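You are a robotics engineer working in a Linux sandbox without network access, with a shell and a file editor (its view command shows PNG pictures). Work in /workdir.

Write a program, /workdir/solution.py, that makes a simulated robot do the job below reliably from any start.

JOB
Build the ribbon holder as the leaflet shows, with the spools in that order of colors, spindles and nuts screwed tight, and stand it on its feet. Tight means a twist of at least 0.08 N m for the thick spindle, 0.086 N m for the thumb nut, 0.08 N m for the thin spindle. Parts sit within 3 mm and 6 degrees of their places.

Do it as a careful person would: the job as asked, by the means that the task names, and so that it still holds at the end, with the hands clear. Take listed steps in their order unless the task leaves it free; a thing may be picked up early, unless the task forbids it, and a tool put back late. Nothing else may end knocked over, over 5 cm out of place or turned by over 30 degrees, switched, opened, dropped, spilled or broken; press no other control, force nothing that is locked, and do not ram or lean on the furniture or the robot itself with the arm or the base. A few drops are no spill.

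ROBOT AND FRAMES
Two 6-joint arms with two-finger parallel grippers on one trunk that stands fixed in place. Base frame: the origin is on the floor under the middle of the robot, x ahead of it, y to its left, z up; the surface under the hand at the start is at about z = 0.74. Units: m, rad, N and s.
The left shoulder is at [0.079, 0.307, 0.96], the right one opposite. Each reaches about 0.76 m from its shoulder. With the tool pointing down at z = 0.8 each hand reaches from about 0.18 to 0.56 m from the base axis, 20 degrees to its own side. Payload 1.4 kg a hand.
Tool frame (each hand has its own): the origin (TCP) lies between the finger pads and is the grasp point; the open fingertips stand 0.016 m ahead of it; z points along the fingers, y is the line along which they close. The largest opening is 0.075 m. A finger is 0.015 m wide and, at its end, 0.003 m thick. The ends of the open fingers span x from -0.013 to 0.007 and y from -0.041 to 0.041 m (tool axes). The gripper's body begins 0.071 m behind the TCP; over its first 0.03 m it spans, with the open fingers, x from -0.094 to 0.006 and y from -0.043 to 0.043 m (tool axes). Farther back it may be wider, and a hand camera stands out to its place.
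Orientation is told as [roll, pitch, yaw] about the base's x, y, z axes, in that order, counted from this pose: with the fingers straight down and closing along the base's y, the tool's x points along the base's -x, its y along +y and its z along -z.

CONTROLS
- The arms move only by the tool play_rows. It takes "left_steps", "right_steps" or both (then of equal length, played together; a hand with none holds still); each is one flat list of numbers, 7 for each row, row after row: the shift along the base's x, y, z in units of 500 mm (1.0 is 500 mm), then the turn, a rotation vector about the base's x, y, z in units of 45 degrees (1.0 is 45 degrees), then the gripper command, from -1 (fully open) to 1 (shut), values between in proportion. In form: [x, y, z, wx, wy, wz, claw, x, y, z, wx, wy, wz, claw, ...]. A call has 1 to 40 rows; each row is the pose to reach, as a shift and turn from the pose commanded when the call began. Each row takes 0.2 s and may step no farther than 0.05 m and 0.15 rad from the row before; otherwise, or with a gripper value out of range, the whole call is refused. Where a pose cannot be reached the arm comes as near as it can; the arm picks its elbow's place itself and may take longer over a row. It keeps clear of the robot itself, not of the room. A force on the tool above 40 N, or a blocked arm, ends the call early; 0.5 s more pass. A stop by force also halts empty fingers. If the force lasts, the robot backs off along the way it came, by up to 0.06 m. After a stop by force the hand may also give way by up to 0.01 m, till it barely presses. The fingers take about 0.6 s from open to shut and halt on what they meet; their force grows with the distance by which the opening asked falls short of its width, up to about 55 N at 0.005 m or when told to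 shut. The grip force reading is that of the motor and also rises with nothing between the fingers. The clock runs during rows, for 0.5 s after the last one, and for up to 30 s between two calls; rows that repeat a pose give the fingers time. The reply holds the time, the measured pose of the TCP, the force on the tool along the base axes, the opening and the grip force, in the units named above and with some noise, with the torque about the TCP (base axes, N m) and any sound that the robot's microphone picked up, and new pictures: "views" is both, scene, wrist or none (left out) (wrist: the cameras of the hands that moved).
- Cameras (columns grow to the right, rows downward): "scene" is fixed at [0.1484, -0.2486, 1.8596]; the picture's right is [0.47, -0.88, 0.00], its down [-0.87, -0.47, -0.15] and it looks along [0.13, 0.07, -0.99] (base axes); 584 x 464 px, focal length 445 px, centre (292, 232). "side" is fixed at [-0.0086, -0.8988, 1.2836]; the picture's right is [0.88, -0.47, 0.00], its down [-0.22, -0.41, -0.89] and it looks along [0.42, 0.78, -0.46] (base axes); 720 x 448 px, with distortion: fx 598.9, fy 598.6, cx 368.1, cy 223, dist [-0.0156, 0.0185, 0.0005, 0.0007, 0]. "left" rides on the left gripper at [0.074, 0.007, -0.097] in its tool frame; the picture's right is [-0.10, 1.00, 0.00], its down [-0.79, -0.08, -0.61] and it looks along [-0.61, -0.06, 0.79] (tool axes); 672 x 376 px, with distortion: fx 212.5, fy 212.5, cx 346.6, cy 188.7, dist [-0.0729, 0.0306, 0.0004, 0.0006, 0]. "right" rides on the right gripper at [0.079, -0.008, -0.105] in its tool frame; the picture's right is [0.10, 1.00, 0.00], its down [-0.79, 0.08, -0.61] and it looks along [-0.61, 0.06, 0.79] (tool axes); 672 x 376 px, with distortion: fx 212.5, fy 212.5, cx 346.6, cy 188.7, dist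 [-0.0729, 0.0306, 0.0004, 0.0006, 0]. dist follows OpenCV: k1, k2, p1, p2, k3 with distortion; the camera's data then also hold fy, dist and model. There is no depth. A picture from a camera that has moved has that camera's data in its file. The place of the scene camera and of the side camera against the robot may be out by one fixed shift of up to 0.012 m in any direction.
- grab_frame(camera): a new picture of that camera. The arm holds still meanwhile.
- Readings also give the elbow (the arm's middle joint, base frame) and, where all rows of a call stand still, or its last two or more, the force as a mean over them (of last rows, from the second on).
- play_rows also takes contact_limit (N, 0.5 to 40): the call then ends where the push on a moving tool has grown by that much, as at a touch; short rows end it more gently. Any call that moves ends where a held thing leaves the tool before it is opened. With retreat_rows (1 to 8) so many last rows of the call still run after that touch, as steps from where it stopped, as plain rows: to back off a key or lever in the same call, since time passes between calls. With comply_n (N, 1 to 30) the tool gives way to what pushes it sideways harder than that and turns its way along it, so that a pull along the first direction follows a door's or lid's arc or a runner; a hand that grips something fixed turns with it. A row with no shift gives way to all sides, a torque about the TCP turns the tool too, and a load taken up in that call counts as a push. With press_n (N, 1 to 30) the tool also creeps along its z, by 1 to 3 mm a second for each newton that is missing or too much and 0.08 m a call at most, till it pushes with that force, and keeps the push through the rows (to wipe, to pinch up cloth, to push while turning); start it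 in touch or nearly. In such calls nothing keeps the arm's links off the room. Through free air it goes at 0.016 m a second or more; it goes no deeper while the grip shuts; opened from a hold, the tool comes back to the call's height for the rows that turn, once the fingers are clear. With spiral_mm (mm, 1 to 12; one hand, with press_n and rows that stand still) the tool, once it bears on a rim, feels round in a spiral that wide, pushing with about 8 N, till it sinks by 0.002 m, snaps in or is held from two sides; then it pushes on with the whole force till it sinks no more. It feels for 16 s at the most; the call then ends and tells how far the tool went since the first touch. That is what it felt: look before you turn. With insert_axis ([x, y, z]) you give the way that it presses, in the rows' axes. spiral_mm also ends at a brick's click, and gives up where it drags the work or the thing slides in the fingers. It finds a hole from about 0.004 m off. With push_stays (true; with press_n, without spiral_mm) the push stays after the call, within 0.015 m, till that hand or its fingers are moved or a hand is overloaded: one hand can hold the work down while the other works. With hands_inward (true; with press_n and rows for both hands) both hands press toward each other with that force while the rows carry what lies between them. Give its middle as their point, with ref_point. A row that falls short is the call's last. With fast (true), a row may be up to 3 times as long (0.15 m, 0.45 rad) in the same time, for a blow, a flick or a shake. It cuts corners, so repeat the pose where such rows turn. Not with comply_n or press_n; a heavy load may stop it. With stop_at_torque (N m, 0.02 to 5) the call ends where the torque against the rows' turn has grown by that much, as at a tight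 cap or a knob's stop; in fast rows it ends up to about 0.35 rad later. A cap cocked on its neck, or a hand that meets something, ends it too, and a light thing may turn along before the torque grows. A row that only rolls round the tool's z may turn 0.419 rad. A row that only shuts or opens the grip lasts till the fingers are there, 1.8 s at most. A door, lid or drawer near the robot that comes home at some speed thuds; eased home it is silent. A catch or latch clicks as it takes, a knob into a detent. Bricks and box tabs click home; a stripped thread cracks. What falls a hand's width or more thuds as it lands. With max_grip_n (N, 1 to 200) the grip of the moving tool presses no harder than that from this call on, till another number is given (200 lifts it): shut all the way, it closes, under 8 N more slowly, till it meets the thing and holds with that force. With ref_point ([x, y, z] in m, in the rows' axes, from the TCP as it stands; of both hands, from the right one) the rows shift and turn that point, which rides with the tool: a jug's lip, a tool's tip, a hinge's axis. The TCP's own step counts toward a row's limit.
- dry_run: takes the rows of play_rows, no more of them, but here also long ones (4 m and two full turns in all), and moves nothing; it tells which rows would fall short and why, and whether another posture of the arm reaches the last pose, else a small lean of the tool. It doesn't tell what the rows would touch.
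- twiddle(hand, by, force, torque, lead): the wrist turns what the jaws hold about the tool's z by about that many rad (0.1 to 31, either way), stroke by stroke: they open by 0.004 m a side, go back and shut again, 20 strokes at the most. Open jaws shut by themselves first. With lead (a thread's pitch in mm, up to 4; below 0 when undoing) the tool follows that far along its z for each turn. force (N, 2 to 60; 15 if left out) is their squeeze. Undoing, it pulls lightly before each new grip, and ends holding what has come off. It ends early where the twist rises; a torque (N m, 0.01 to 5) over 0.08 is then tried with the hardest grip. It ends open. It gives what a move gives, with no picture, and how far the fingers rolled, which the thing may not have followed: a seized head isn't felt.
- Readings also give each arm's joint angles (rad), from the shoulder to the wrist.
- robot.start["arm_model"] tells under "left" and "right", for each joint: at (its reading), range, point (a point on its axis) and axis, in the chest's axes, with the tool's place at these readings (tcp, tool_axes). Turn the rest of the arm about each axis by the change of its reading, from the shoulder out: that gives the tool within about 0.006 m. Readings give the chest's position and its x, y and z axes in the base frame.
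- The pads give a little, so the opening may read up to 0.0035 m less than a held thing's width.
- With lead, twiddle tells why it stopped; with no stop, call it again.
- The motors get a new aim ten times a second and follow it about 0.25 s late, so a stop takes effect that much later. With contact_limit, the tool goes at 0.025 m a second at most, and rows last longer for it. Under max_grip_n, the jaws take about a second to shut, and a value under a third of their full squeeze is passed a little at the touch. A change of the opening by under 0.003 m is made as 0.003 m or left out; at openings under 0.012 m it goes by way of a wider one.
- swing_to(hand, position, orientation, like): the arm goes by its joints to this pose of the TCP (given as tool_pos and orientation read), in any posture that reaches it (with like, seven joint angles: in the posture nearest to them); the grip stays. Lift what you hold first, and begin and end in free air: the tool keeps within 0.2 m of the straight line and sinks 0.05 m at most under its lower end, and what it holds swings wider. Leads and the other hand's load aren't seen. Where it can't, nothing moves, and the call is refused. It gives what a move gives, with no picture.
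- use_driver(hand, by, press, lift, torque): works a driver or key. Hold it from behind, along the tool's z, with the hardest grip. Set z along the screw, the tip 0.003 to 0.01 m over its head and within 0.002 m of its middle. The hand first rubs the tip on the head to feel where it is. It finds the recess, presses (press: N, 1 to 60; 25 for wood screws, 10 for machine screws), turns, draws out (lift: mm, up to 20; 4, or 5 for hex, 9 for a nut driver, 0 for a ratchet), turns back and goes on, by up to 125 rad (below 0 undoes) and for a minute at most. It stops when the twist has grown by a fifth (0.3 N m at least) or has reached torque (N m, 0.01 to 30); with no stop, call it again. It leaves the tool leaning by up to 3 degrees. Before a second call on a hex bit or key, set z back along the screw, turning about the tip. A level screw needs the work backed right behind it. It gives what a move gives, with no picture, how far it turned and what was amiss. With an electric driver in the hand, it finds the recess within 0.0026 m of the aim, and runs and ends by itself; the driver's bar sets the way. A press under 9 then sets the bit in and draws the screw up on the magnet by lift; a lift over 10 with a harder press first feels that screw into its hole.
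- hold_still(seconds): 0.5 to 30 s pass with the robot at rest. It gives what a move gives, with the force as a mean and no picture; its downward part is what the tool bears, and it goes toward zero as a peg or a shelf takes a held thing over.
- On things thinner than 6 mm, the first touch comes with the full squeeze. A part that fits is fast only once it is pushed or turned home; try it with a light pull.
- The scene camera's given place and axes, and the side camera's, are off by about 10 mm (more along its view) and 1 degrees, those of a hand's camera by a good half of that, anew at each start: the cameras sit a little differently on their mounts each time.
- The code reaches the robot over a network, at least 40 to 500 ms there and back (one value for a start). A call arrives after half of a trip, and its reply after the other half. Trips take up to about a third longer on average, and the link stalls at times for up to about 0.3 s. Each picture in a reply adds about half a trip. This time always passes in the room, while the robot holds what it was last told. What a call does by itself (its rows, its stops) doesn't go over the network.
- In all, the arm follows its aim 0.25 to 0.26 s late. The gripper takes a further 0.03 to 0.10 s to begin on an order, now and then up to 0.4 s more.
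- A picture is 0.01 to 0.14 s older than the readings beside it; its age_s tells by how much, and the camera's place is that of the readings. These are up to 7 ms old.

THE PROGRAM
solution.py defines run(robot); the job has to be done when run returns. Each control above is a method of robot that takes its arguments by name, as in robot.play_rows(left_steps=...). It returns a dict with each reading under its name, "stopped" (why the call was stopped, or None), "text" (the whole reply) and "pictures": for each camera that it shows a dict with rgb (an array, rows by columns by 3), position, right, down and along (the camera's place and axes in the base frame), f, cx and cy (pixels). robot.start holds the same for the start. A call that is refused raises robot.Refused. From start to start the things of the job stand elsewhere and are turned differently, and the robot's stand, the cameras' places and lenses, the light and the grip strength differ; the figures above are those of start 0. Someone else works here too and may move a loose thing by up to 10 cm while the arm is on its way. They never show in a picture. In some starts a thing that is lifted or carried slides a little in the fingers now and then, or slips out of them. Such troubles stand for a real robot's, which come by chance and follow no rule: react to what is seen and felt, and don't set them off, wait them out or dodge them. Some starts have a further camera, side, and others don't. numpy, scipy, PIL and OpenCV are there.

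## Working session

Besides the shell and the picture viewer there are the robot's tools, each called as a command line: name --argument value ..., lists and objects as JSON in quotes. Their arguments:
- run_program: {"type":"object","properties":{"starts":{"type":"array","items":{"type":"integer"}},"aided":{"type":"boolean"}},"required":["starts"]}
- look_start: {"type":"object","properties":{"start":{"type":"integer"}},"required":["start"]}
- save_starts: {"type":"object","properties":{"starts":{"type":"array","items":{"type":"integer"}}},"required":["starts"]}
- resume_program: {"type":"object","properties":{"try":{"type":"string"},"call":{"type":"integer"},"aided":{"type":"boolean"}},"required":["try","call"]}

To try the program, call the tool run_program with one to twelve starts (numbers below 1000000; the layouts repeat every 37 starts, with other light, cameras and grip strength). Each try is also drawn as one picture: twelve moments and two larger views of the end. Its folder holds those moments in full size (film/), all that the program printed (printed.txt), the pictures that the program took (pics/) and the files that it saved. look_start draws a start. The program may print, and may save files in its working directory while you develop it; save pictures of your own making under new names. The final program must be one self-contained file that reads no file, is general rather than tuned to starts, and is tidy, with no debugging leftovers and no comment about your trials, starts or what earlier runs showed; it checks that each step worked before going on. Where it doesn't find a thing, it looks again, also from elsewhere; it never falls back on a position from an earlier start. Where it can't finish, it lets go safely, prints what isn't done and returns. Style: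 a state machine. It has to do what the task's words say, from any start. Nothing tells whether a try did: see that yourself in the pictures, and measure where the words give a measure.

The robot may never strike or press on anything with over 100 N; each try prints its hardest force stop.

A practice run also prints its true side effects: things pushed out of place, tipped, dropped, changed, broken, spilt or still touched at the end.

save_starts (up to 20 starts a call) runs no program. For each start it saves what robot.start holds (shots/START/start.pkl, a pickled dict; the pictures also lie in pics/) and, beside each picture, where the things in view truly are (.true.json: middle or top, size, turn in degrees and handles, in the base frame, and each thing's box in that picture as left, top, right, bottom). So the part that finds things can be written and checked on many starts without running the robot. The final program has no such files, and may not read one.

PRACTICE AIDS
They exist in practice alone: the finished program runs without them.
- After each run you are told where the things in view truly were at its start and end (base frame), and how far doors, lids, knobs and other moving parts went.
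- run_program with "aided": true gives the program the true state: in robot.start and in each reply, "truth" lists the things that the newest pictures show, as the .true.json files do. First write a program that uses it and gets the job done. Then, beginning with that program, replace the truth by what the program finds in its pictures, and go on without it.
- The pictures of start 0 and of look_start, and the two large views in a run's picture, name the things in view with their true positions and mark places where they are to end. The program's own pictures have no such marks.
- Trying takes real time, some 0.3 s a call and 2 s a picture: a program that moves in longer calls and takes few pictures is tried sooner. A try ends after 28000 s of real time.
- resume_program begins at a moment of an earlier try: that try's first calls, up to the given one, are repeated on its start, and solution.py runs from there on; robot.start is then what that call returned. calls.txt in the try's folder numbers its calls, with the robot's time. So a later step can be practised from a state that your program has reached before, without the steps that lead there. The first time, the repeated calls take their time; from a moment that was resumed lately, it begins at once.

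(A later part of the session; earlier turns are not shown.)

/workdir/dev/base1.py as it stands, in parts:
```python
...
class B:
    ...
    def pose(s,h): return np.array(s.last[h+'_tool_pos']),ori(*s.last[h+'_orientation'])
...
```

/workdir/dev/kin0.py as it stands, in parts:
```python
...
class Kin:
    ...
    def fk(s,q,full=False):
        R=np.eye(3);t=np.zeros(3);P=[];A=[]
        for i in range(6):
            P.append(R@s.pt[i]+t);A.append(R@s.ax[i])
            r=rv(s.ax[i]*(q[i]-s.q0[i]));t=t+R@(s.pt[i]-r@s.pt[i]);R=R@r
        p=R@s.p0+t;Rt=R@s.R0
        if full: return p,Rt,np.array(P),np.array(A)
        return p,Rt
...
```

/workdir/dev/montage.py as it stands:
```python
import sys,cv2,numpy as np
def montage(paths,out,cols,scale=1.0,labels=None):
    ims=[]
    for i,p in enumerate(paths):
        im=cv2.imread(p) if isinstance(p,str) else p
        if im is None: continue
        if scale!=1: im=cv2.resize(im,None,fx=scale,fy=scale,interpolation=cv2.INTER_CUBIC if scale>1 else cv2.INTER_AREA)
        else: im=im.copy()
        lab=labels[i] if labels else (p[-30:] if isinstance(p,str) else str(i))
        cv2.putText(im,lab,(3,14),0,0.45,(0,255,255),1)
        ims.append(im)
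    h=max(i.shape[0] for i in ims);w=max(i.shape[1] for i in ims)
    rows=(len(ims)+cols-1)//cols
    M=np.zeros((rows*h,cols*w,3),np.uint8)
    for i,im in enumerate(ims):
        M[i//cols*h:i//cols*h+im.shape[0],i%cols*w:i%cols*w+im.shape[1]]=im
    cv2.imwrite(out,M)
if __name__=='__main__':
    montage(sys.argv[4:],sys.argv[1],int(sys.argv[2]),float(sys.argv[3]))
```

```bash
cd /workdir && df -h . | tail -1 && ls runs/007_start7 runs/007_start7/pics | head -30 && head -5 runs/007_start7/calls.txt | cut -c1-200 && cat dev/an3.py | head -40 && python3 -c "
import pickle,cv2,numpy as np,glob
L=pickle.load(open('runs/007_start7/log.pkl','rb'))
print(L[5][2]['text'])
for f in sorted(glob.glob('runs/007_start7/pics/*right.png')):
    im=cv2.imread(f)[...,::-1]
    print(f,[i for i,l in enumerate(L) if 'right' in l[2].get('pictures',{}) and (l[2]['pictures']['right']['rgb']==im).all()],end='; ')
"
```

```text
/dev/vda        252G  2.0G   80G   3% /
runs/007_start7:
calls.txt
film
film.png
log.pkl
pics
printed.txt
solution.py

runs/007_start7/pics:
000_left.json
000_left.png
000_right.json
000_right.png
000_scene.json
000_scene.png
000_side.json
000_side.png
006_right.json
006_right.png
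012_right.json
012_right.png
017_right.json
017_right.png
022_right.json
022_right.png
027_right.json
027_right.png
033_right.json
033_right.png
1 1.6 s play_rows
2 4.2 s play_rows
3 6.0 s play_rows
4 8.3 s play_rows
5 12.4 s play_rows
import os; os.environ['OPENBLAS_NUM_THREADS']='1'
from an2 import *
def fkv(k,Q):
    n=len(Q);R=np.tile(np.eye(3),(n,1,1));t=np.zeros((n,3))
    for i in range(6):
        r=Rot.from_rotvec(np.outer(Q[:,i]-k.q0[i],k.ax[i])).as_matrix();t=t+np.einsum('nij,nj->ni',R,k.pt[i]-r@k.pt[i]);R=R@r
    return R@k.p0+t,R@k.R0
def gn(f,x,nprior,it=8):
    for i in range(it):
        r=f(x);J=np.array([(f(x+1e-4*e)-r)/1e-4 for e in np.eye(len(x))]).T
        w=1/(1+(r/(5 if i<3 else 1))**2);w[-nprior:]=1
        H=J.T@(J*w[:,None]);x=x-np.linalg.solve(H,J.T@(w*r))
    return x,f(x),np.sqrt(np.diag(np.linalg.inv(H)))*0.5
if __name__=='__main__':
  for s in OUT:
    for h in ['left','right']:
        k,O,tc,Rc,C=prep(s,h)
        Q=np.array([o['q'] for o in O]);G=np.array([o['g'] for o in O]);D=np.array([o['dir'] for o in O])
        I=np.array([i for i,o in enumerate(O) for f in o['o']]);Jx=np.array([f['j'] for o in O for f in o['o']]);M=np.array([f['c'] for o in O for f in o['o']]);d=np.linalg.norm(M,axis=1)
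        txt=''
        for name,use in [('off',[0,1]),('+grav',[0,1,2]),('+sign',[0,1,2,3]),('+dir',[0,1,2,3,4]),('+scale',[0,1,2,3,4,5]),('+intr',[0,1,2,3,4,6])]:
            def f(x):
                P=np.zeros((7,6));P[use]=x[:6*len(use)].reshape(-1,6);CC=C+x[6*len(use):].reshape(8,3)*1e-3
                p,R=fkv(k,Q+np.radians(P[0]+P[2]*G+P[3]*np.tanh(G/0.1)+P[4]*D+P[5]*(Q-[0,0.6,1.2,1,1.57,0])))
                pc=p+R@(tc+P[1,:3]*1e-3);RC=R@Rc@rv(np.radians(P[1,3:]))
                X=np.einsum('nji,nj->ni',RC[I],CC[Jx]-pc[I]);r2=(X[:,0]**2+X[:,1]**2)/X[:,2]**2
                X=X*np.c_[1+0.01*P[6,0]+0.01*P[6,2]*r2,1+0.01*P[6,1]+0.01*P[6,2]*r2,np.ones(len(X))]+np.outer(X[:,2],[P[6,3],P[6,4],0])/212;dx=np.linalg.norm(X,axis=1)
                r=np.c_[np.cross(X/dx[:,None],M/d[:,None])*212,(dx/d-1)*10]
                pr=np.ones((7,6))*0.1;pr[3]=0.5
                return np.r_[r.ravel(),(P*pr)[use].ravel(),x[6*len(use):]*1]
            n=6*len(use)+24;x,r,sd=gn(f,np.zeros(n),n)
            r=r[:-n].reshape(-1,4);txt+=' %s %.2f'%(name,np.median(np.linalg.norm(r[:,:3],axis=1)))
            if name=='+intr': X=x;SD=sd;RR=r
        print(s,h,txt,'dist %.3f'%np.median(RR[:,3]/10))
        for i,nm in enumerate(['off','cam','grav','sign','dir','intr']): print('  %5s'%nm,X[6*i:6*i+6],'+-',SD[6*i:6*i+6])
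time_s: 12.4
left_tool_pos: [0.3071, 0.4704, 1.0574]
left_orientation: [0.009, -0.325, 0.6]
left_wrist_force: [1.9, 0.9, 1.8]
left_moment: [0.03, 0.07, 0.04]
left_gripper_width: 0.075
left_grasp_force: 0.0
left_joint angles: [-0.599, 0.016, 0.0, 1.492, 1.307, 1.58, 0.002]
left_elbow: [0.08, 0.3141, 1.224]
right_tool_pos: [0.3979, 0.0047, 0.7914]
right_orientation: [0.0, -0.002, 0.003]
right_wrist_force: [-0.9, -0.5, -0.6]
right_moment: [-0.02, -0.01, 0.02]
right_gripper_width: 0.075
right_grasp_force: 0.1
right_joint angles: [0.674, 1.021, 0.0, 1.056, 1.063, 1.573, 0.67]
right_elbow: [0.2509, -0.1472, 1.0979]
right joints allow a turn about the tool's z of: [1.396, -2.793]
chest position: [0.0001, 0.0, 0.9601]
chest axes: [[1.0, 0.0, 0.0], [0.0, 1.0, 0.0], [0.0, 0.0, 1.0]]
runs/007_start7/pics/000_right.png [0]; runs/007_start7/pics/006_right.png [5]; runs/007_start7/pics/012_right.png [9]; runs/007_start7/pics/017_right.png [13]; runs/007_start7/pics/022_right.png [17]; runs/007_start7/pics/027_right.png [21]; runs/007_start7/pics/033_right.png [25]; runs/007_start7/pics/036_right.png [27]; runs/007_start7/pics/039_right.png [29]; 
```

```bash
cd /workdir && grep -n "def grav" -A14 dev/an2.py; sed -n 1,60p dev/e4.py; python3 - <<'E'
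import sys; sys.path.insert(0,'dev')
from montage import montage
import cv2,glob
fs=sorted(glob.glob('runs/007_start7/pics/*right.png'))[1:]
montage([cv2.imread(f) for f in fs],'/tmp/m.png',3,0.75)
E
```

```text
5:def grav(k,q):
6-    p,R,P,A=k.fk(q,True)
7-    pts=[((P[1]+P[2])/2,1.2,1),((P[2]+P[3])/2,1.0,2),((P[3]+P[4])/2,0.45,3),((P[4]+P[5])/2,0.4,4),(P[5]+R[:,2]*0.04,0.7,5)]
8-    t=np.zeros(6)
9-    for c,m,l in pts:
10-        for j in range(l+1): t[j]+=np.cross(c-P[j],[0,0,-9.81*m])@A[j]
11-    return t
12-def prep(s,h):
13-    obs,S,st=OUT[s];k=Kin(st,h);O=[o for o in obs if o['h']==h and o['o'] and o['li']>0]
14-    tc=[];Rc=[]
15-    for o in O:
16-        p=np.array(o['r'][h+'_tool_pos']);R=ori(*o['r'][h+'_orientation']);tc.append(R.T@(o['p']['position']-p));Rc.append(R.T@camR(o['p']))
17-    tc=np.mean(tc,0);Rc=Rot.from_matrix(Rc).mean().as_matrix()
18-    for o in O:
19-        R=camR(o['p'])@Rc.T;p=o['p']['position']-R@tc
def run(robot):
    b=B(robot);rng=np.random.default_rng(0)
    try:
        h='right'
        q=b.q['left'].copy();q[1:]=[0,1.5,1.3,1.57,0];b.goq('left',q);q[0]=-0.6;b.goq('left',q)
        q=b.q[h].copy();q[1:]=[0,1.5,1.3,1.57,0];b.goq(h,q)
        q0,ok=b.ik(h,[0.4,-0.05,0.97],ori(0,0,0.6));b.goq(h,q0)
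        q0,ok=b.ik(h,[0.4,-0.05,0.87],ori(0,0,0.6));b.goq(h,q0)
        d0=np.array([0.007,0.028,-0.018,0.016,0.012,0.012])
        alt=lambda a,b_,n:np.linspace(a,b_,n)*(-1)**np.arange(n)
        V={'none':[0],'A12':alt(2.5,0.5,12),'A24':alt(2.5,0.5,24),'A8':alt(2,1,8),'A3':alt(4,1,16),'B':np.repeat(alt(1.6,0.4,10),2),'B6':np.repeat(alt(1.4,0.6,5),2),
           'C':np.ravel([[a,0] for a in alt(2.5,0.7,10)])}
        for name,seq in V.items():
            E=[];Q=[]
            for i in range(10):
                p=np.array([0.4,-0.05,0.87])+rng.uniform(-0.004,0.004,3);q,ok=b.k[h].ik(p,ori(0,0,0.6),q0)
                r=b.playq(h,[q+a*d0 for a in seq]+[q]);E.append(b.err(h)[0]);Q.append((q-b.qm(h))*1000)
            print(name,'mean',np.round(np.mean(E,0),1),'sd',np.round(np.std(E,0),2),'joint',np.round(np.mean(Q,0),1),np.round(np.std(Q,0),1),round(b.dt,2),r['time_s'])
    finally: save()
```

View /tmp/m.png

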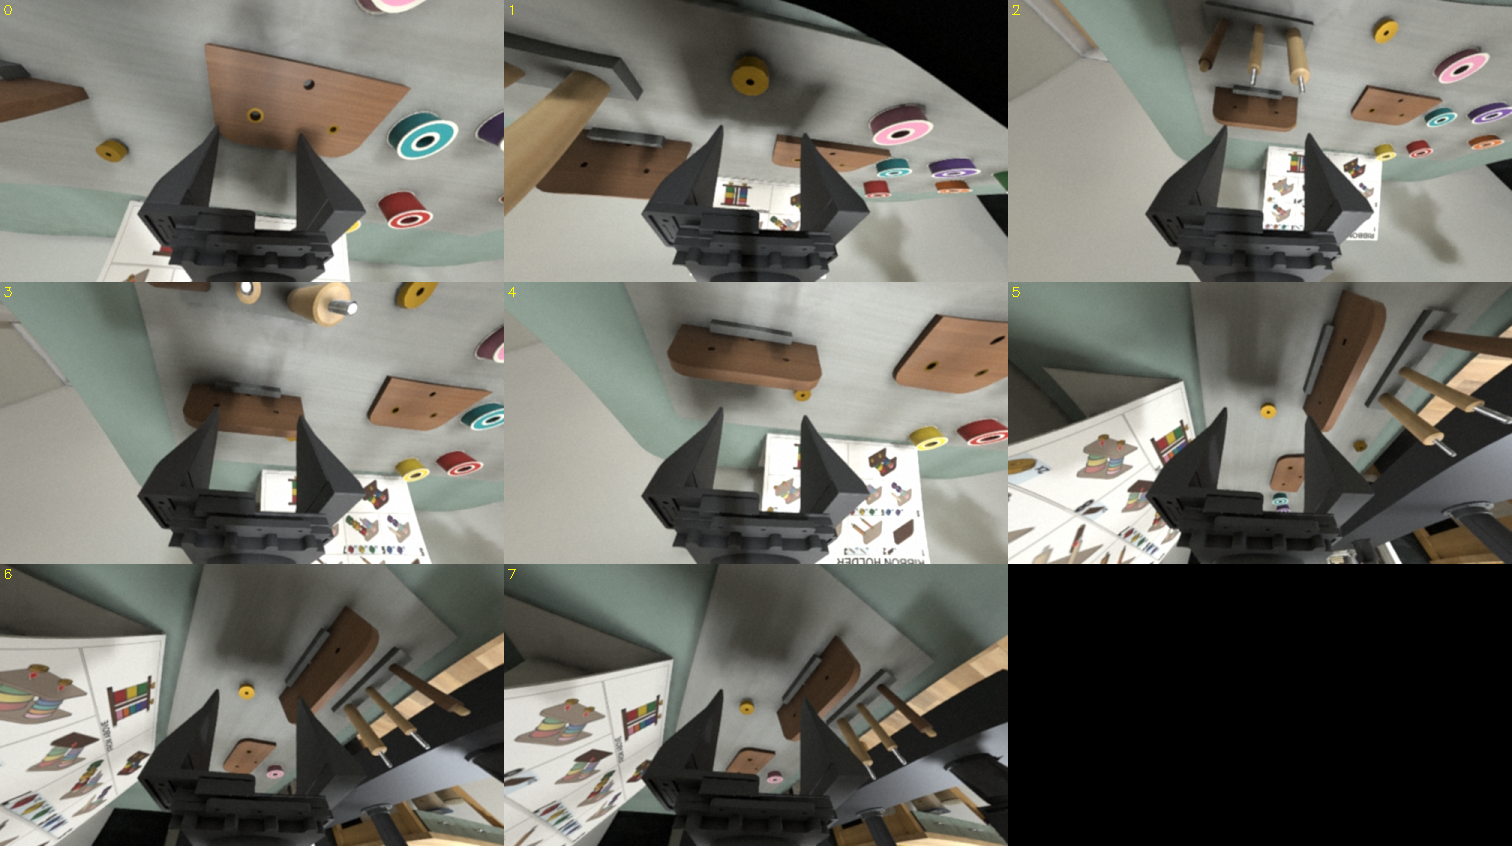

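```bash
cd /workdir && ls runs/007_start7/film; python3 - <<'E'
import sys; sys.path.insert(0,'dev')
from montage import montage
import cv2,glob
fs=sorted(glob.glob('runs/007_start7/film/*'))
print(cv2.imread(fs[0]).shape)
montage([cv2.imread(fs[i]) for i in (2,4,7,9)],'/tmp/m.png',2,1)
E
```

```text
00_0s.png
01_6s.png
02_12s.png
03_19s.png
04_26s.png
05_32s.png
06_49s.png
07_55s.png
08_61s.png
09_66s.png
10_73s.png
11_74s.png
(400, 640, 3)
```

View /tmp/m.png

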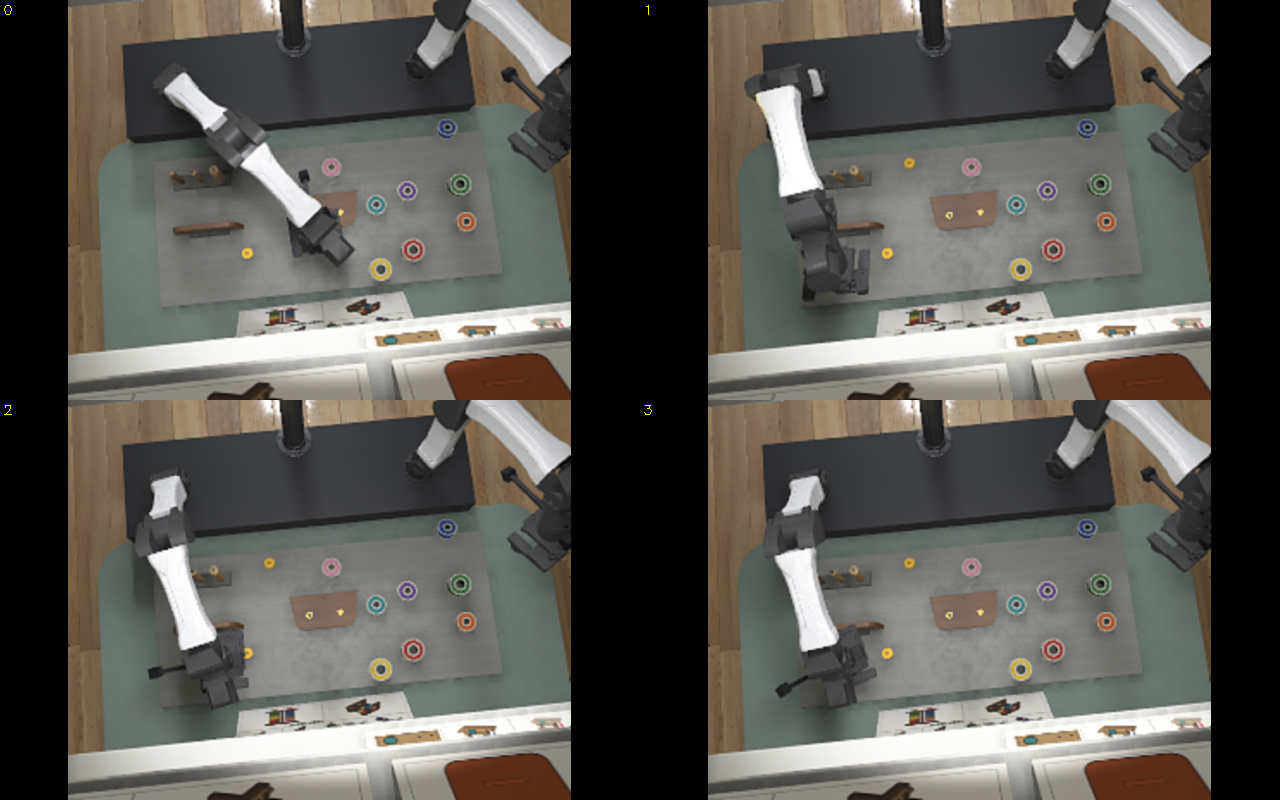

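```bash
mkdir -p /workdir/src && cd /workdir/src && cat > p1_geometry.py <<'E'
"""Builds the ribbon holder of the leaflet with two arms and their hand cameras.

The arms' readings are some degrees off, so the program first calibrates each
arm from its own pictures of the spools. Every part is then located again
just before it is handled, measured in the fingers, and checked once it is in
place. The steps of the job are the states of the machine in class Job.
"""

import itertools
import math

import cv2
import numpy as np
from scipy.optimize import least_squares
from scipy.spatial.transform import Rotation

# ---------------------------------------------------------------------------
# Geometry
# ---------------------------------------------------------------------------

UP = np.array([0.0, 0.0, 1.0])
TOOL_DOWN = np.diag([-1.0, 1.0, -1.0])


class Trouble(Exception):
    """A step did not come out as it should."""


def unit(vector):
    vector = np.asarray(vector, float)
    return vector / (np.linalg.norm(vector, axis=-1, keepdims=True) + 1e-12)


def span(vector):
    """Length of a vector's horizontal part."""
    return math.hypot(vector[0], vector[1])


def wrap(angle):
    return (angle + math.pi) % (2 * math.pi) - math.pi


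def heading(angle):
    return np.array([math.cos(angle), math.sin(angle), 0.0])


def bearing(vector):
    return math.atan2(vector[1], vector[0])


def angle_between(first, second):
    return math.acos(float(np.clip(unit(first) @ unit(second), -1, 1)))


def turn(vector):
    """Rotation matrix of a rotation vector."""
    return cv2.Rodrigues(np.asarray(vector, float))[0]


def turn_vector(matrix):
    return Rotation.from_matrix(matrix).as_rotvec()


def turn_between(first, second):
    """The least rotation that takes one direction to another."""
    return turn(unit(np.cross(first, second)) * angle_between(first, second))


def about(axis, angles):
    """Rotation matrices about a coordinate axis, for an array of angles."""
    angles = np.asarray(angles, float)
    i, j = (axis + 1) % 3, (axis + 2) % 3
    out = np.zeros(angles.shape + (3, 3))
    out[..., axis, axis] = 1
    out[..., i, i] = out[..., j, j] = np.cos(angles)
    out[..., j, i] = np.sin(angles)
    out[..., i, j] = -out[..., j, i]
    return out


class Pose:
    """A rigid frame: its origin p and its axes, the columns of R."""

    def __init__(self, p=(0, 0, 0), R=None):
        self.p = np.array(p, float)
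        self.R = np.eye(3) if R is None else np.array(R, float)

    def __call__(self, points):
        return np.asarray(points, float) @ self.R.T + self.p

    def __matmul__(self, other):
        return Pose(self(other.p), self.R @ other.R)

    def inverse(self):
        return Pose(-self.R.T @ self.p, self.R.T)

    def shifted(self, shift):
        return Pose(self.p + shift, self.R)

    def turned(self, rotation, centre=None):
        centre = self.p if centre is None else centre
        return Pose(centre + rotation @ (self.p - centre), rotation @ self.R)

    def toward(self, other, part):
        rotation = turn(part * turn_vector(other.R @ self.R.T))
        return Pose(self.p + part * (other.p - self.p), rotation @ self.R)

    @property
    def axis(self):
        return self.R[:, 2]

    @property
    def yaw(self):
        return bearing(self.R[:, 0])


# ---------------------------------------------------------------------------
# Kinematics. Joints: base, shoulder, elbow, wrist pitch, wrist yaw, roll.
# ---------------------------------------------------------------------------

ROOT = {"left": np.array([0.06, 0.3, 0.96]), "right": np.array([0.06, -0.3, 0.96])}
SHOULDER_OUT, UPPER_ARM, WRIST_LINK = 0.02, 0.264, 0.074
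FOREARM, FOREARM_BEND = math.hypot(0.245, 0.06), math.atan2(0.06, 0.245)
HUB_TO_TCP = np.array([0.044, 0.0, 0.1663])
LOWEST_JOINTS = np.array([-2.2, -1.0, 0.55, -1.48, -1.48, -2.0])
HIGHEST_JOINTS = np.array([2.2, 2.0, 2.7, 1.48, 1.48, 2.0])


def chain(hand, joints):
    """Shoulder, elbow, wrist, hub and TCP, and the tool's axes, for joint vectors."""
    base, shoulder, elbow, wrist, yaw, roll = np.moveaxis(np.asarray(joints, float), -1, 0)
    plane = about(2, base)
    pitch = shoulder + elbow + wrist
    points = [ROOT[hand] + SHOULDER_OUT * plane[..., 0]]
    for length, slope in ((UPPER_ARM, shoulder),
                          (FOREARM, shoulder + elbow - FOREARM_BEND), (WRIST_LINK, pitch)):
        points.append(points[-1] + length * (plane @ about(1, slope))[..., 2])
    axes = plane @ about(1, pitch - math.pi) @ about(0, -yaw) @ TOOL_DOWN @ about(2, roll)
    points.append(points[-1] + axes @ HUB_TO_TCP)
    return points, axes


def forward(hand, joints):
    points, axes = chain(hand, joints)
    return Pose(points[-1], axes)


def inverse(hand, pose):
    """Joint vector for a tool pose; beyond reach the elbow comes out straight."""
    x, y, z = pose.p - pose.R @ HUB_TO_TCP - ROOT[hand]
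    base = math.atan2(y, x)
    axes = about(2, -base) @ pose.R
    yaw = -math.asin(min(1.0, max(-1.0, axes[1, 2])))
    pitch = math.atan2(-axes[0, 2], -axes[2, 2]) + math.pi
    rest = (about(1, pitch - math.pi) @ about(0, -yaw) @ TOOL_DOWN).T @ axes
    out = math.hypot(x, y) - SHOULDER_OUT - WRIST_LINK * math.sin(pitch)
    up = z - WRIST_LINK * math.cos(pitch)
    cosine = (out * out + up * up - UPPER_ARM ** 2 - FOREARM ** 2) / (2 * UPPER_ARM * FOREARM)
    bend = math.acos(min(1.0, max(-1.0, cosine)))
    shoulder = math.atan2(out, up) - math.atan2(
        FOREARM * math.sin(bend), UPPER_ARM + FOREARM * math.cos(bend))
    elbow = bend + FOREARM_BEND
    return np.array([base, shoulder, elbow, pitch - shoulder - elbow, yaw,
                     math.atan2(rest[1, 0], rest[0, 0])])


def joint_room(joints):
    """How far the joint nearest to an end of its working range is from it."""
    return float(np.min(np.minimum(joints - LOWEST_JOINTS, HIGHEST_JOINTS - joints)))


def gravity_load(joints):
    """Rough torque of the arm's own weight on each joint."""
    points, axes = chain("right", joints)
    plane = about(2, joints[..., 0])
    yaw_axis = (plane @ about(1, joints[..., 1:4].sum(-1)))[..., 0]
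    masses = [(mass, (near + far) / 2)
              for mass, near, far in zip((1.2, 1.0, 0.65), points, points[1:])]
    masses.append((0.9, points[3] + 0.035 * axes[..., 2]))
    load = np.zeros(joints.shape)
    for joint, axis in enumerate((plane[..., 1],) * 3 + (yaw_axis,), 1):
        for mass, centre in masses[joint - 1:]:
            lever = centre - points[joint - 1]
            load[..., joint] += 9.81 * mass * (
                lever[..., 0] * axis[..., 1] - lever[..., 1] * axis[..., 0])
    return load


def joint_errors(errors, joints):
    """True minus read joint angles: an offset, sag under load, and play."""
    offset, sag, play = errors
    load = gravity_load(joints + offset)
    return offset + sag * load + play * np.tanh(load / 0.1)


def read_pose(reply, hand):
    axes = Rotation.from_euler("xyz", reply[hand + "_orientation"]).as_matrix() @ TOOL_DOWN
    return Pose(reply[hand + "_tool_pos"], axes)
E
cat > /tmp/t.py <<'E'
import pickle,sys
exec(open('/workdir/src/p1_geometry.py').read())
np.set_printoptions(suppress=True,precision=4,linewidth=200)
L=pickle.load(open('/workdir/runs/004_start5/log.pkl','rb'))
E=[]
for n,a,r,q in L:
    if 'left_tool_pos' not in r: continue
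    for h in ('left','right'):
        P=read_pose(r,h);q=inverse(h,P);F=forward(h,q)
        j=np.array(r[h+'_joint angles'])[[0,1,3,4,5,6]]-[0,0,0,0,np.pi/2,0]
        if h=='left': j*=[-1,1,1,1,-1,-1]
        E.append(np.r_[q-j,F.p-P.p,turn_vector(F.R@P.R.T)])
E=np.array(E);print(E.mean(0),E.std(0),abs(E).max(0))
print(gravity_load(np.array([[0.3,0.6,1.2,1.0,0.3,0.2]])))
sys.path.insert(0,'/workdir/dev')
from kin0 import Kin
k=Kin(L[0][2],'right');p,R,P,A=k.fk([0.3,0.6,1.2,1.0,0.3+np.pi/2,0.2],True)
pts=[((P[1]+P[2])/2,1.2,1),((P[2]+P[3])/2,1.0,2),((P[3]+P[4])/2,0.45,3),((P[4]+P[5])/2,0.4,4),(P[5]+R[:,2]*0.04,0.7,5)]
t=np.zeros(6)
for c,m,l in pts:
    for j in range(l+1): t[j]+=np.cross(c-P[j],[0,0,-9.81*m])@A[j]
print(t)
E
python3 /tmp/t.py
```

```text
[-0.0001 -0.0002  0.0001 -0.0001 -0.      0.     -0.      0.      0.     -0.     -0.      0.    ] [0.0007 0.001  0.002  0.0015 0.001  0.0009 0.     0.     0.     0.     0.     0.    ] [0.0021 0.0073 0.0154 0.0097 0.0025 0.0021 0.     0.     0.     0.     0.     0.    ]
[[ 0.     10.0755  5.4692  0.3968 -0.086   0.    ]]
[ 0.     10.3419  5.7372  0.6645 -0.1634  0.    ]
```

```bash
cd /workdir/src && cat > p2_arm.py <<'E'

# ---------------------------------------------------------------------------
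# Arms
# ---------------------------------------------------------------------------

WIDEST = 0.075
FRICTION = np.array([0.007, 0.028, -0.018, 0.016, 0.012, 0.012])
RESTING = np.array([0.0, 0.0, 1.5, 1.3, 0.0, 0.0])


class Link:
    """The robot, with its newest readings."""

    def __init__(self, robot):
        self.robot = robot
        self.reply = robot.start

    def call(self, name, **arguments):
        try:
            reply = getattr(self.robot, name)(**arguments)
        except self.robot.Refused as refusal:
            raise Trouble(f"{name} was refused: {refusal}") from refusal
        if "left_tool_pos" in reply:
            self.reply = reply
        return reply


class Arm:
    """One arm: its calibration, and moves to true poses.

    Rows count from the pose last commanded, which the readings don't give;
    `aim` is the running estimate of it. Friction holds the joints short of
    the aim, so exact moves end in a fading shake that frees them.
    """

    def __init__(self, link, hand):
        self.link, self.hand = link, hand
        self.aim = read_pose(link.reply, hand)
        self.aim_known = False
        self.claw = -1.0
        self.errors = np.zeros((3, 6))
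        picture = link.reply["pictures"][hand]
        axes = np.column_stack([picture["right"], picture["down"], picture["along"]])
        camera = Pose(picture["position"], Rotation.from_matrix(axes).as_matrix())
        self.given_mount = self.mount = self.aim.inverse() @ camera
        self.load = None

    def reading(self, name):
        return np.array(self.link.reply[f"{self.hand}_{name}"])

    @property
    def opening(self):
        return float(self.reading("gripper_width"))

    @property
    def joints(self):
        return inverse(self.hand, read_pose(self.link.reply, self.hand))

    @property
    def aimed_joints(self):
        return inverse(self.hand, self.aim)

    @property
    def pose(self):
        return self.true_pose(self.joints)

    def true_pose(self, joints):
        return forward(self.hand, joints + joint_errors(self.errors, joints))

    def solve(self, pose):
        """The joint readings at which the tool truly has this pose."""
        true = inverse(self.hand, pose)
        joints = true - self.errors[0]
        for _ in range(2):
            joints = true - joint_errors(self.errors, joints)
        return joints

    def play(self, rows, **options):
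        """Plays joint vectors as one call; returns why it stopped, if it did."""
        steps = []
        for joints in rows:
            pose = forward(self.hand, joints)
            steps += [*(pose.p - self.aim.p) / 0.5,
                      *turn_vector(pose.R @ self.aim.R.T) / (math.pi / 4), self.claw]
        reply = self.link.call(
            "play_rows", **{self.hand + "_steps": [float(x) for x in steps]}, **options)
        self.aim = pose
        if reply["stopped"] or "out of reach" in reply["text"]:
            self.lose_aim()
        return reply["stopped"]

    def lose_aim(self):
        self.aim, self.aim_known = read_pose(self.link.reply, self.hand), False

    def rows_to(self, start, goal, step=0.04):
        """Joint vectors from start to goal, spaced within the limits of a row."""
        for count in itertools.count(1):
            rows = start + np.linspace(0, 1, count + 1)[:, None] * (goal - start)
            points, axes = chain(self.hand, rows)
            moved = np.linalg.norm(np.diff(points[-1], axis=0), axis=1)
            traces = np.einsum("nij,nij->n", axes[1:], axes[:-1])
            if moved.max() < step and traces.min() > 1 + 2 * math.cos(0.135):
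                return list(rows[1:])

    def follow(self, stations, step=0.04):
        """Goes through free air by way of these joint vectors."""
        rows = []
        for start, goal in zip([self.aimed_joints, *stations], stations):
            rows += self.rows_to(start, goal, step)
        for first in range(0, len(rows), 22):
            stopped = self.play(rows[first:first + 22])
            if stopped:
                raise Trouble(f"the {self.hand} arm was stopped: {stopped}")

    def shake(self, joints, count=12, first=2.5, last=0.5):
        """Brings the joints to these readings with a fading shake."""
        sizes = np.linspace(first, last, count) * (-1.0) ** np.arange(count)
        sizes[0] /= 2
        stopped = self.play([joints + size * FRICTION for size in sizes] + [joints])
        if stopped:
            raise Trouble(f"the {self.hand} arm was stopped: {stopped}")
        self.aim = self.aim.toward(
            read_pose(self.link.reply, self.hand), 0.6 if self.aim_known else 1.0)
        self.aim_known = True

    def settle(self, pose, within=0.0015, tries=4):
        """Comes to rest at a pose close by, in free air."""
        joints = self.solve(pose)
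        for _ in range(tries):
            self.follow([joints]) if np.abs(joints - self.aimed_joints).max() > 0.02 else None
            self.shake(joints)
            if np.linalg.norm(self.pose.p - pose.p) < within:
                return

    def set_opening(self, opening, **options):
        self.claw = float(np.clip(1 - 2 * opening / WIDEST, -1, 1))
        self.play([self.aimed_joints], **options)
E
cd /workdir/dev && cat > harness.py <<'E'

# ---- dev harness ----
import pickle as _pk, time as _time, os as _os, sys as _sys, traceback as _tb
np.set_printoptions(suppress=True, linewidth=200, precision=4)
class Recorder:
    def __init__(s, robot):
        s._r = robot; s.start = robot.start; s.Refused = robot.Refused; s.n = 0
        s._f = open('log.pkl', 'wb'); s._dump('start', {}, robot.start); s.truth = {}
    def _dump(s, name, k, r):
        _pk.dump((name, k, r), s._f); s._f.flush()
    def __getattr__(s, name):
        if name.startswith('_'): raise AttributeError(name)
        def f(**k):
            s.n += 1
            try: r = getattr(s._r, name)(**k)
            except s.Refused as e:
                s._dump(name, k, {'refused': str(e)}); raise
            s._dump(name, k, r)
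            return r
        return f
_LOGF = []
def log(*a):
    if not _LOGF: _LOGF.append(open('notes.txt', 'w'))
    print(*a, file=_LOGF[0], flush=True)
def mm(v): return np.round(np.asarray(v) * 1000, 1)
def deg(v): return np.round(np.degrees(v), 1)
def extra(r):
    keys = ('time_s', 'left', 'right_', 'chest', 'right joints')
    return [l for l in r['text'].split('\n') if not l.startswith(keys)]
E
cat > x1.py <<'E'
def run(robot):
    link=Link(Recorder(robot));R=Arm(link,'right');L=Arm(link,'left')
    L.follow([np.r_[L.joints[0],RESTING[1:]],RESTING+[0.6,0,0,0,0,0]]);R.follow([np.r_[R.joints[0],RESTING[1:]]])
    R.shake(R.aimed_joints)
    for P in (Pose([0.38,-0.1,0.92],about(2,0.5)@TOOL_DOWN),Pose([0.42,-0.05,0.85],about(2,-0.6)@TOOL_DOWN)):
        q=R.solve(P);log('q',q)
        R.follow([R.solve(P.shifted([0,0,0.04])),q]);R.settle(P);R.settle(P)
        for A in (0.8,1.0,1.25,1.5,2,2.5):
            E=[];X=[]
            for sg in (1,-1,1,-1):
                R.play([q+sg*A*FRICTION*(-1)**i for i in range(7)]+[q]);E.append(R.joints-q);X.append(R.pose.p-P.p)
            E=np.array(E);X=np.array(X);w=np.array([1,-1,1,-1])/4
            log(A,'half swing',mm(w@E),'mean',mm(E.mean(0)),'tcp',mm(w@X),mm(X.mean(0)))
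E
cat > mk.sh <<'E'
#!/bin/bash
# usage: mk.sh experiment.py
cd /workdir; cat src/p*.py dev/harness.py dev/$1 > solution.py; python3 -m py_compile solution.py && echo built
E
chmod +x mk.sh; ./mk.sh x1.py
```

```text
built
```

run_program --starts '[7]' --aided true

```text
start 7: the program ran to its end; ended at 146 s after 60 calls; force stops 0; side effects: none; picture: runs/008_start7/film.png
truly, at the start (base frame, m): threaded end panel middle [0.379, 0.034, 0.755], turned -90.0 degrees; broad ribbon spool middle [0.504, 0.245, 0.765], turned -93.0 degrees; broad ribbon spool middle [0.544, 0.158, 0.765], turned -166.0 degrees; broad ribbon spool middle [0.35, 0.387, 0.765], turned 130.0 degrees; narrow ribbon spool middle [0.27, 0.063, 0.759], turned -109.0 degrees; narrow ribbon spool middle [0.446, 0.392, 0.759], turned 67.0 degrees; narrow ribbon spool middle [0.379, 0.168, 0.759], turned 155.0 degrees; narrow ribbon spool middle [0.195, 0.378, 0.756], turned 37.0 degrees; narrow ribbon spool middle [0.351, 0.252, 0.759], turned 73.0 degrees; cross rail middle [0.268, -0.326, 0.815], turned -90.0 degrees; plain end panel middle [0.398, -0.267, 0.794], turned -90.0 degrees; thick spindle middle [0.268, -0.226, 0.822], turned -90.0 degrees; thumb nut middle [0.241, -0.097, 0.757], turned 177.0 degrees; thin spindle middle [0.268, -0.276, 0.822], turned -90.0 degrees; thumb nut middle [0.469, -0.174, 0.757], turned 113.0 degrees; ribbon holder project board middle [0.394, 0.033, 0.752], turned -90.0 degrees
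truly, at the end (base frame, m): threaded end panel middle [0.379, 0.034, 0.755], turned -90.0 degrees; broad ribbon spool middle [0.504, 0.245, 0.765], turned -93.0 degrees; broad ribbon spool middle [0.544, 0.158, 0.765], turned -166.0 degrees; broad ribbon spool middle [0.35, 0.387, 0.765], turned 130.0 degrees; narrow ribbon spool middle [0.27, 0.063, 0.759], turned -109.0 degrees; narrow ribbon spool middle [0.446, 0.392, 0.759], turned 67.0 degrees; narrow ribbon spool middle [0.379, 0.168, 0.759], turned 155.0 degrees; narrow ribbon spool middle [0.195, 0.378, 0.756], turned 37.0 degrees; narrow ribbon spool middle [0.351, 0.252, 0.759], turned 73.0 degrees; cross rail middle [0.268, -0.326, 0.815], turned -90.0 degrees; plain end panel middle [0.398, -0.267, 0.794], turned -90.0 degrees; thick spindle middle [0.268, -0.226, 0.822], turned -90.0 degrees; thumb nut middle [0.241, -0.097, 0.757], turned 177.0 degrees; thin spindle middle [0.268, -0.276, 0.822], turned -90.0 degrees; thumb nut middle [0.469, -0.174, 0.757], turned 113.0 degrees; ribbon holder project board middle [0.394, 0.033, 0.752], turned -90.0 degrees
```

```bash
cd /workdir; cat $(ls -d runs/* | tail -1)/notes.txt
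```

```text
q [ 0.5525  0.6026  1.2766  1.2624 -0.      0.0525]
0.8 half swing [ 0.4 -0.  -0.8  1.3 -0.   0.4] mean [-0.3  0.7 -3.2  1.1  0.1 -3.8] tcp [-0.2  0.1  0.2] [0.6 0.  0.5]
1.0 half swing [-0.   0.6 -1.4  2.6 -0.1  0.5] mean [-1.2  0.8 -3.4  1.8  0.  -0.7] tcp [-0.3 -0.1  0.2] [ 0.6 -0.2  0.5]
1.25 half swing [-0.   0.3 -2.3  1.5  0.  -0.5] mean [-1.5  0.6 -0.9 -1.3  0.1  1. ] tcp [0.2 0.1 0.4] [ 0.7 -0.2 -0.1]
1.5 half swing [ 0.2  0.8 -1.7  2.   0.2 -0.3] mean [-0.7  3.  -1.5 -2.5  0.3  1.8] tcp [-0.1 -0.   0.2] [ 0.9  0.2 -0.9]
2 half swing [ 1.4  4.8 -5.3  4.3  0.8  1.6] mean [-0.8  5.3 -1.9 -1.   2.9  3. ] tcp [-0.1  0.5 -0.4] [ 0.8 -0.3 -1.6]
2.5 half swing [  2.3  10.4 -12.1   7.1   2.7   3.3] mean [-1.7  5.6 -4.3  1.5  1.8  3.3] tcp [ 0.5  1.  -0.9] [ 0.9 -0.4 -1.1]
q [ 0.5167  0.7998  1.2256  1.1162 -0.      1.1167]
0.8 half swing [ 0.   0.6 -1.3  2.9  0.5  0. ] mean [ 0.4  1.9 -1.3  1.2  0.3  1.4] tcp [-0.3 -0.2  0.1] [-0.2  0.1 -0.5]
1.0 half swing [-0.1  0.7 -2.2  3.3 -0.2  0.1] mean [-0.   0.9  2.7 -0.   0.6  1.2] tcp [-0.2 -0.1  0.3] [-0.7 -0.5 -1. ]
1.25 half swing [ 0.5 -0.3 -1.9  1.3  0.1  0. ] mean [ 1.6  1.2  5.4 -2.1  0.5  1.6] tcp [0.1 0.3 0.6] [-1.4 -0.1 -1.8]
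1.5 half swing [ 1.  -0.2 -1.1  1.6  0.7  0.5] mean [ 0.5  1.1  6.8 -3.7  0.4  1. ] tcp [-0.2  0.3  0.4] [-1.2 -0.5 -2.1]
2 half swing [ 0.3  2.7 -4.   2.9  0.8  1.1] mean [ 1.9  3.2  2.6 -1.1  0.1  1.6] tcp [ 0.2  0.2 -0.2] [-1.2  0.3 -2. ]
2.5 half swing [ 1.5  6.7 -7.   6.1  2.3  4.3] mean [ 2.3 -1.1  7.8 -3.1  1.2  2.6] tcp [-0.2  0.3 -1.2] [-1.7  0.  -1.4]
```

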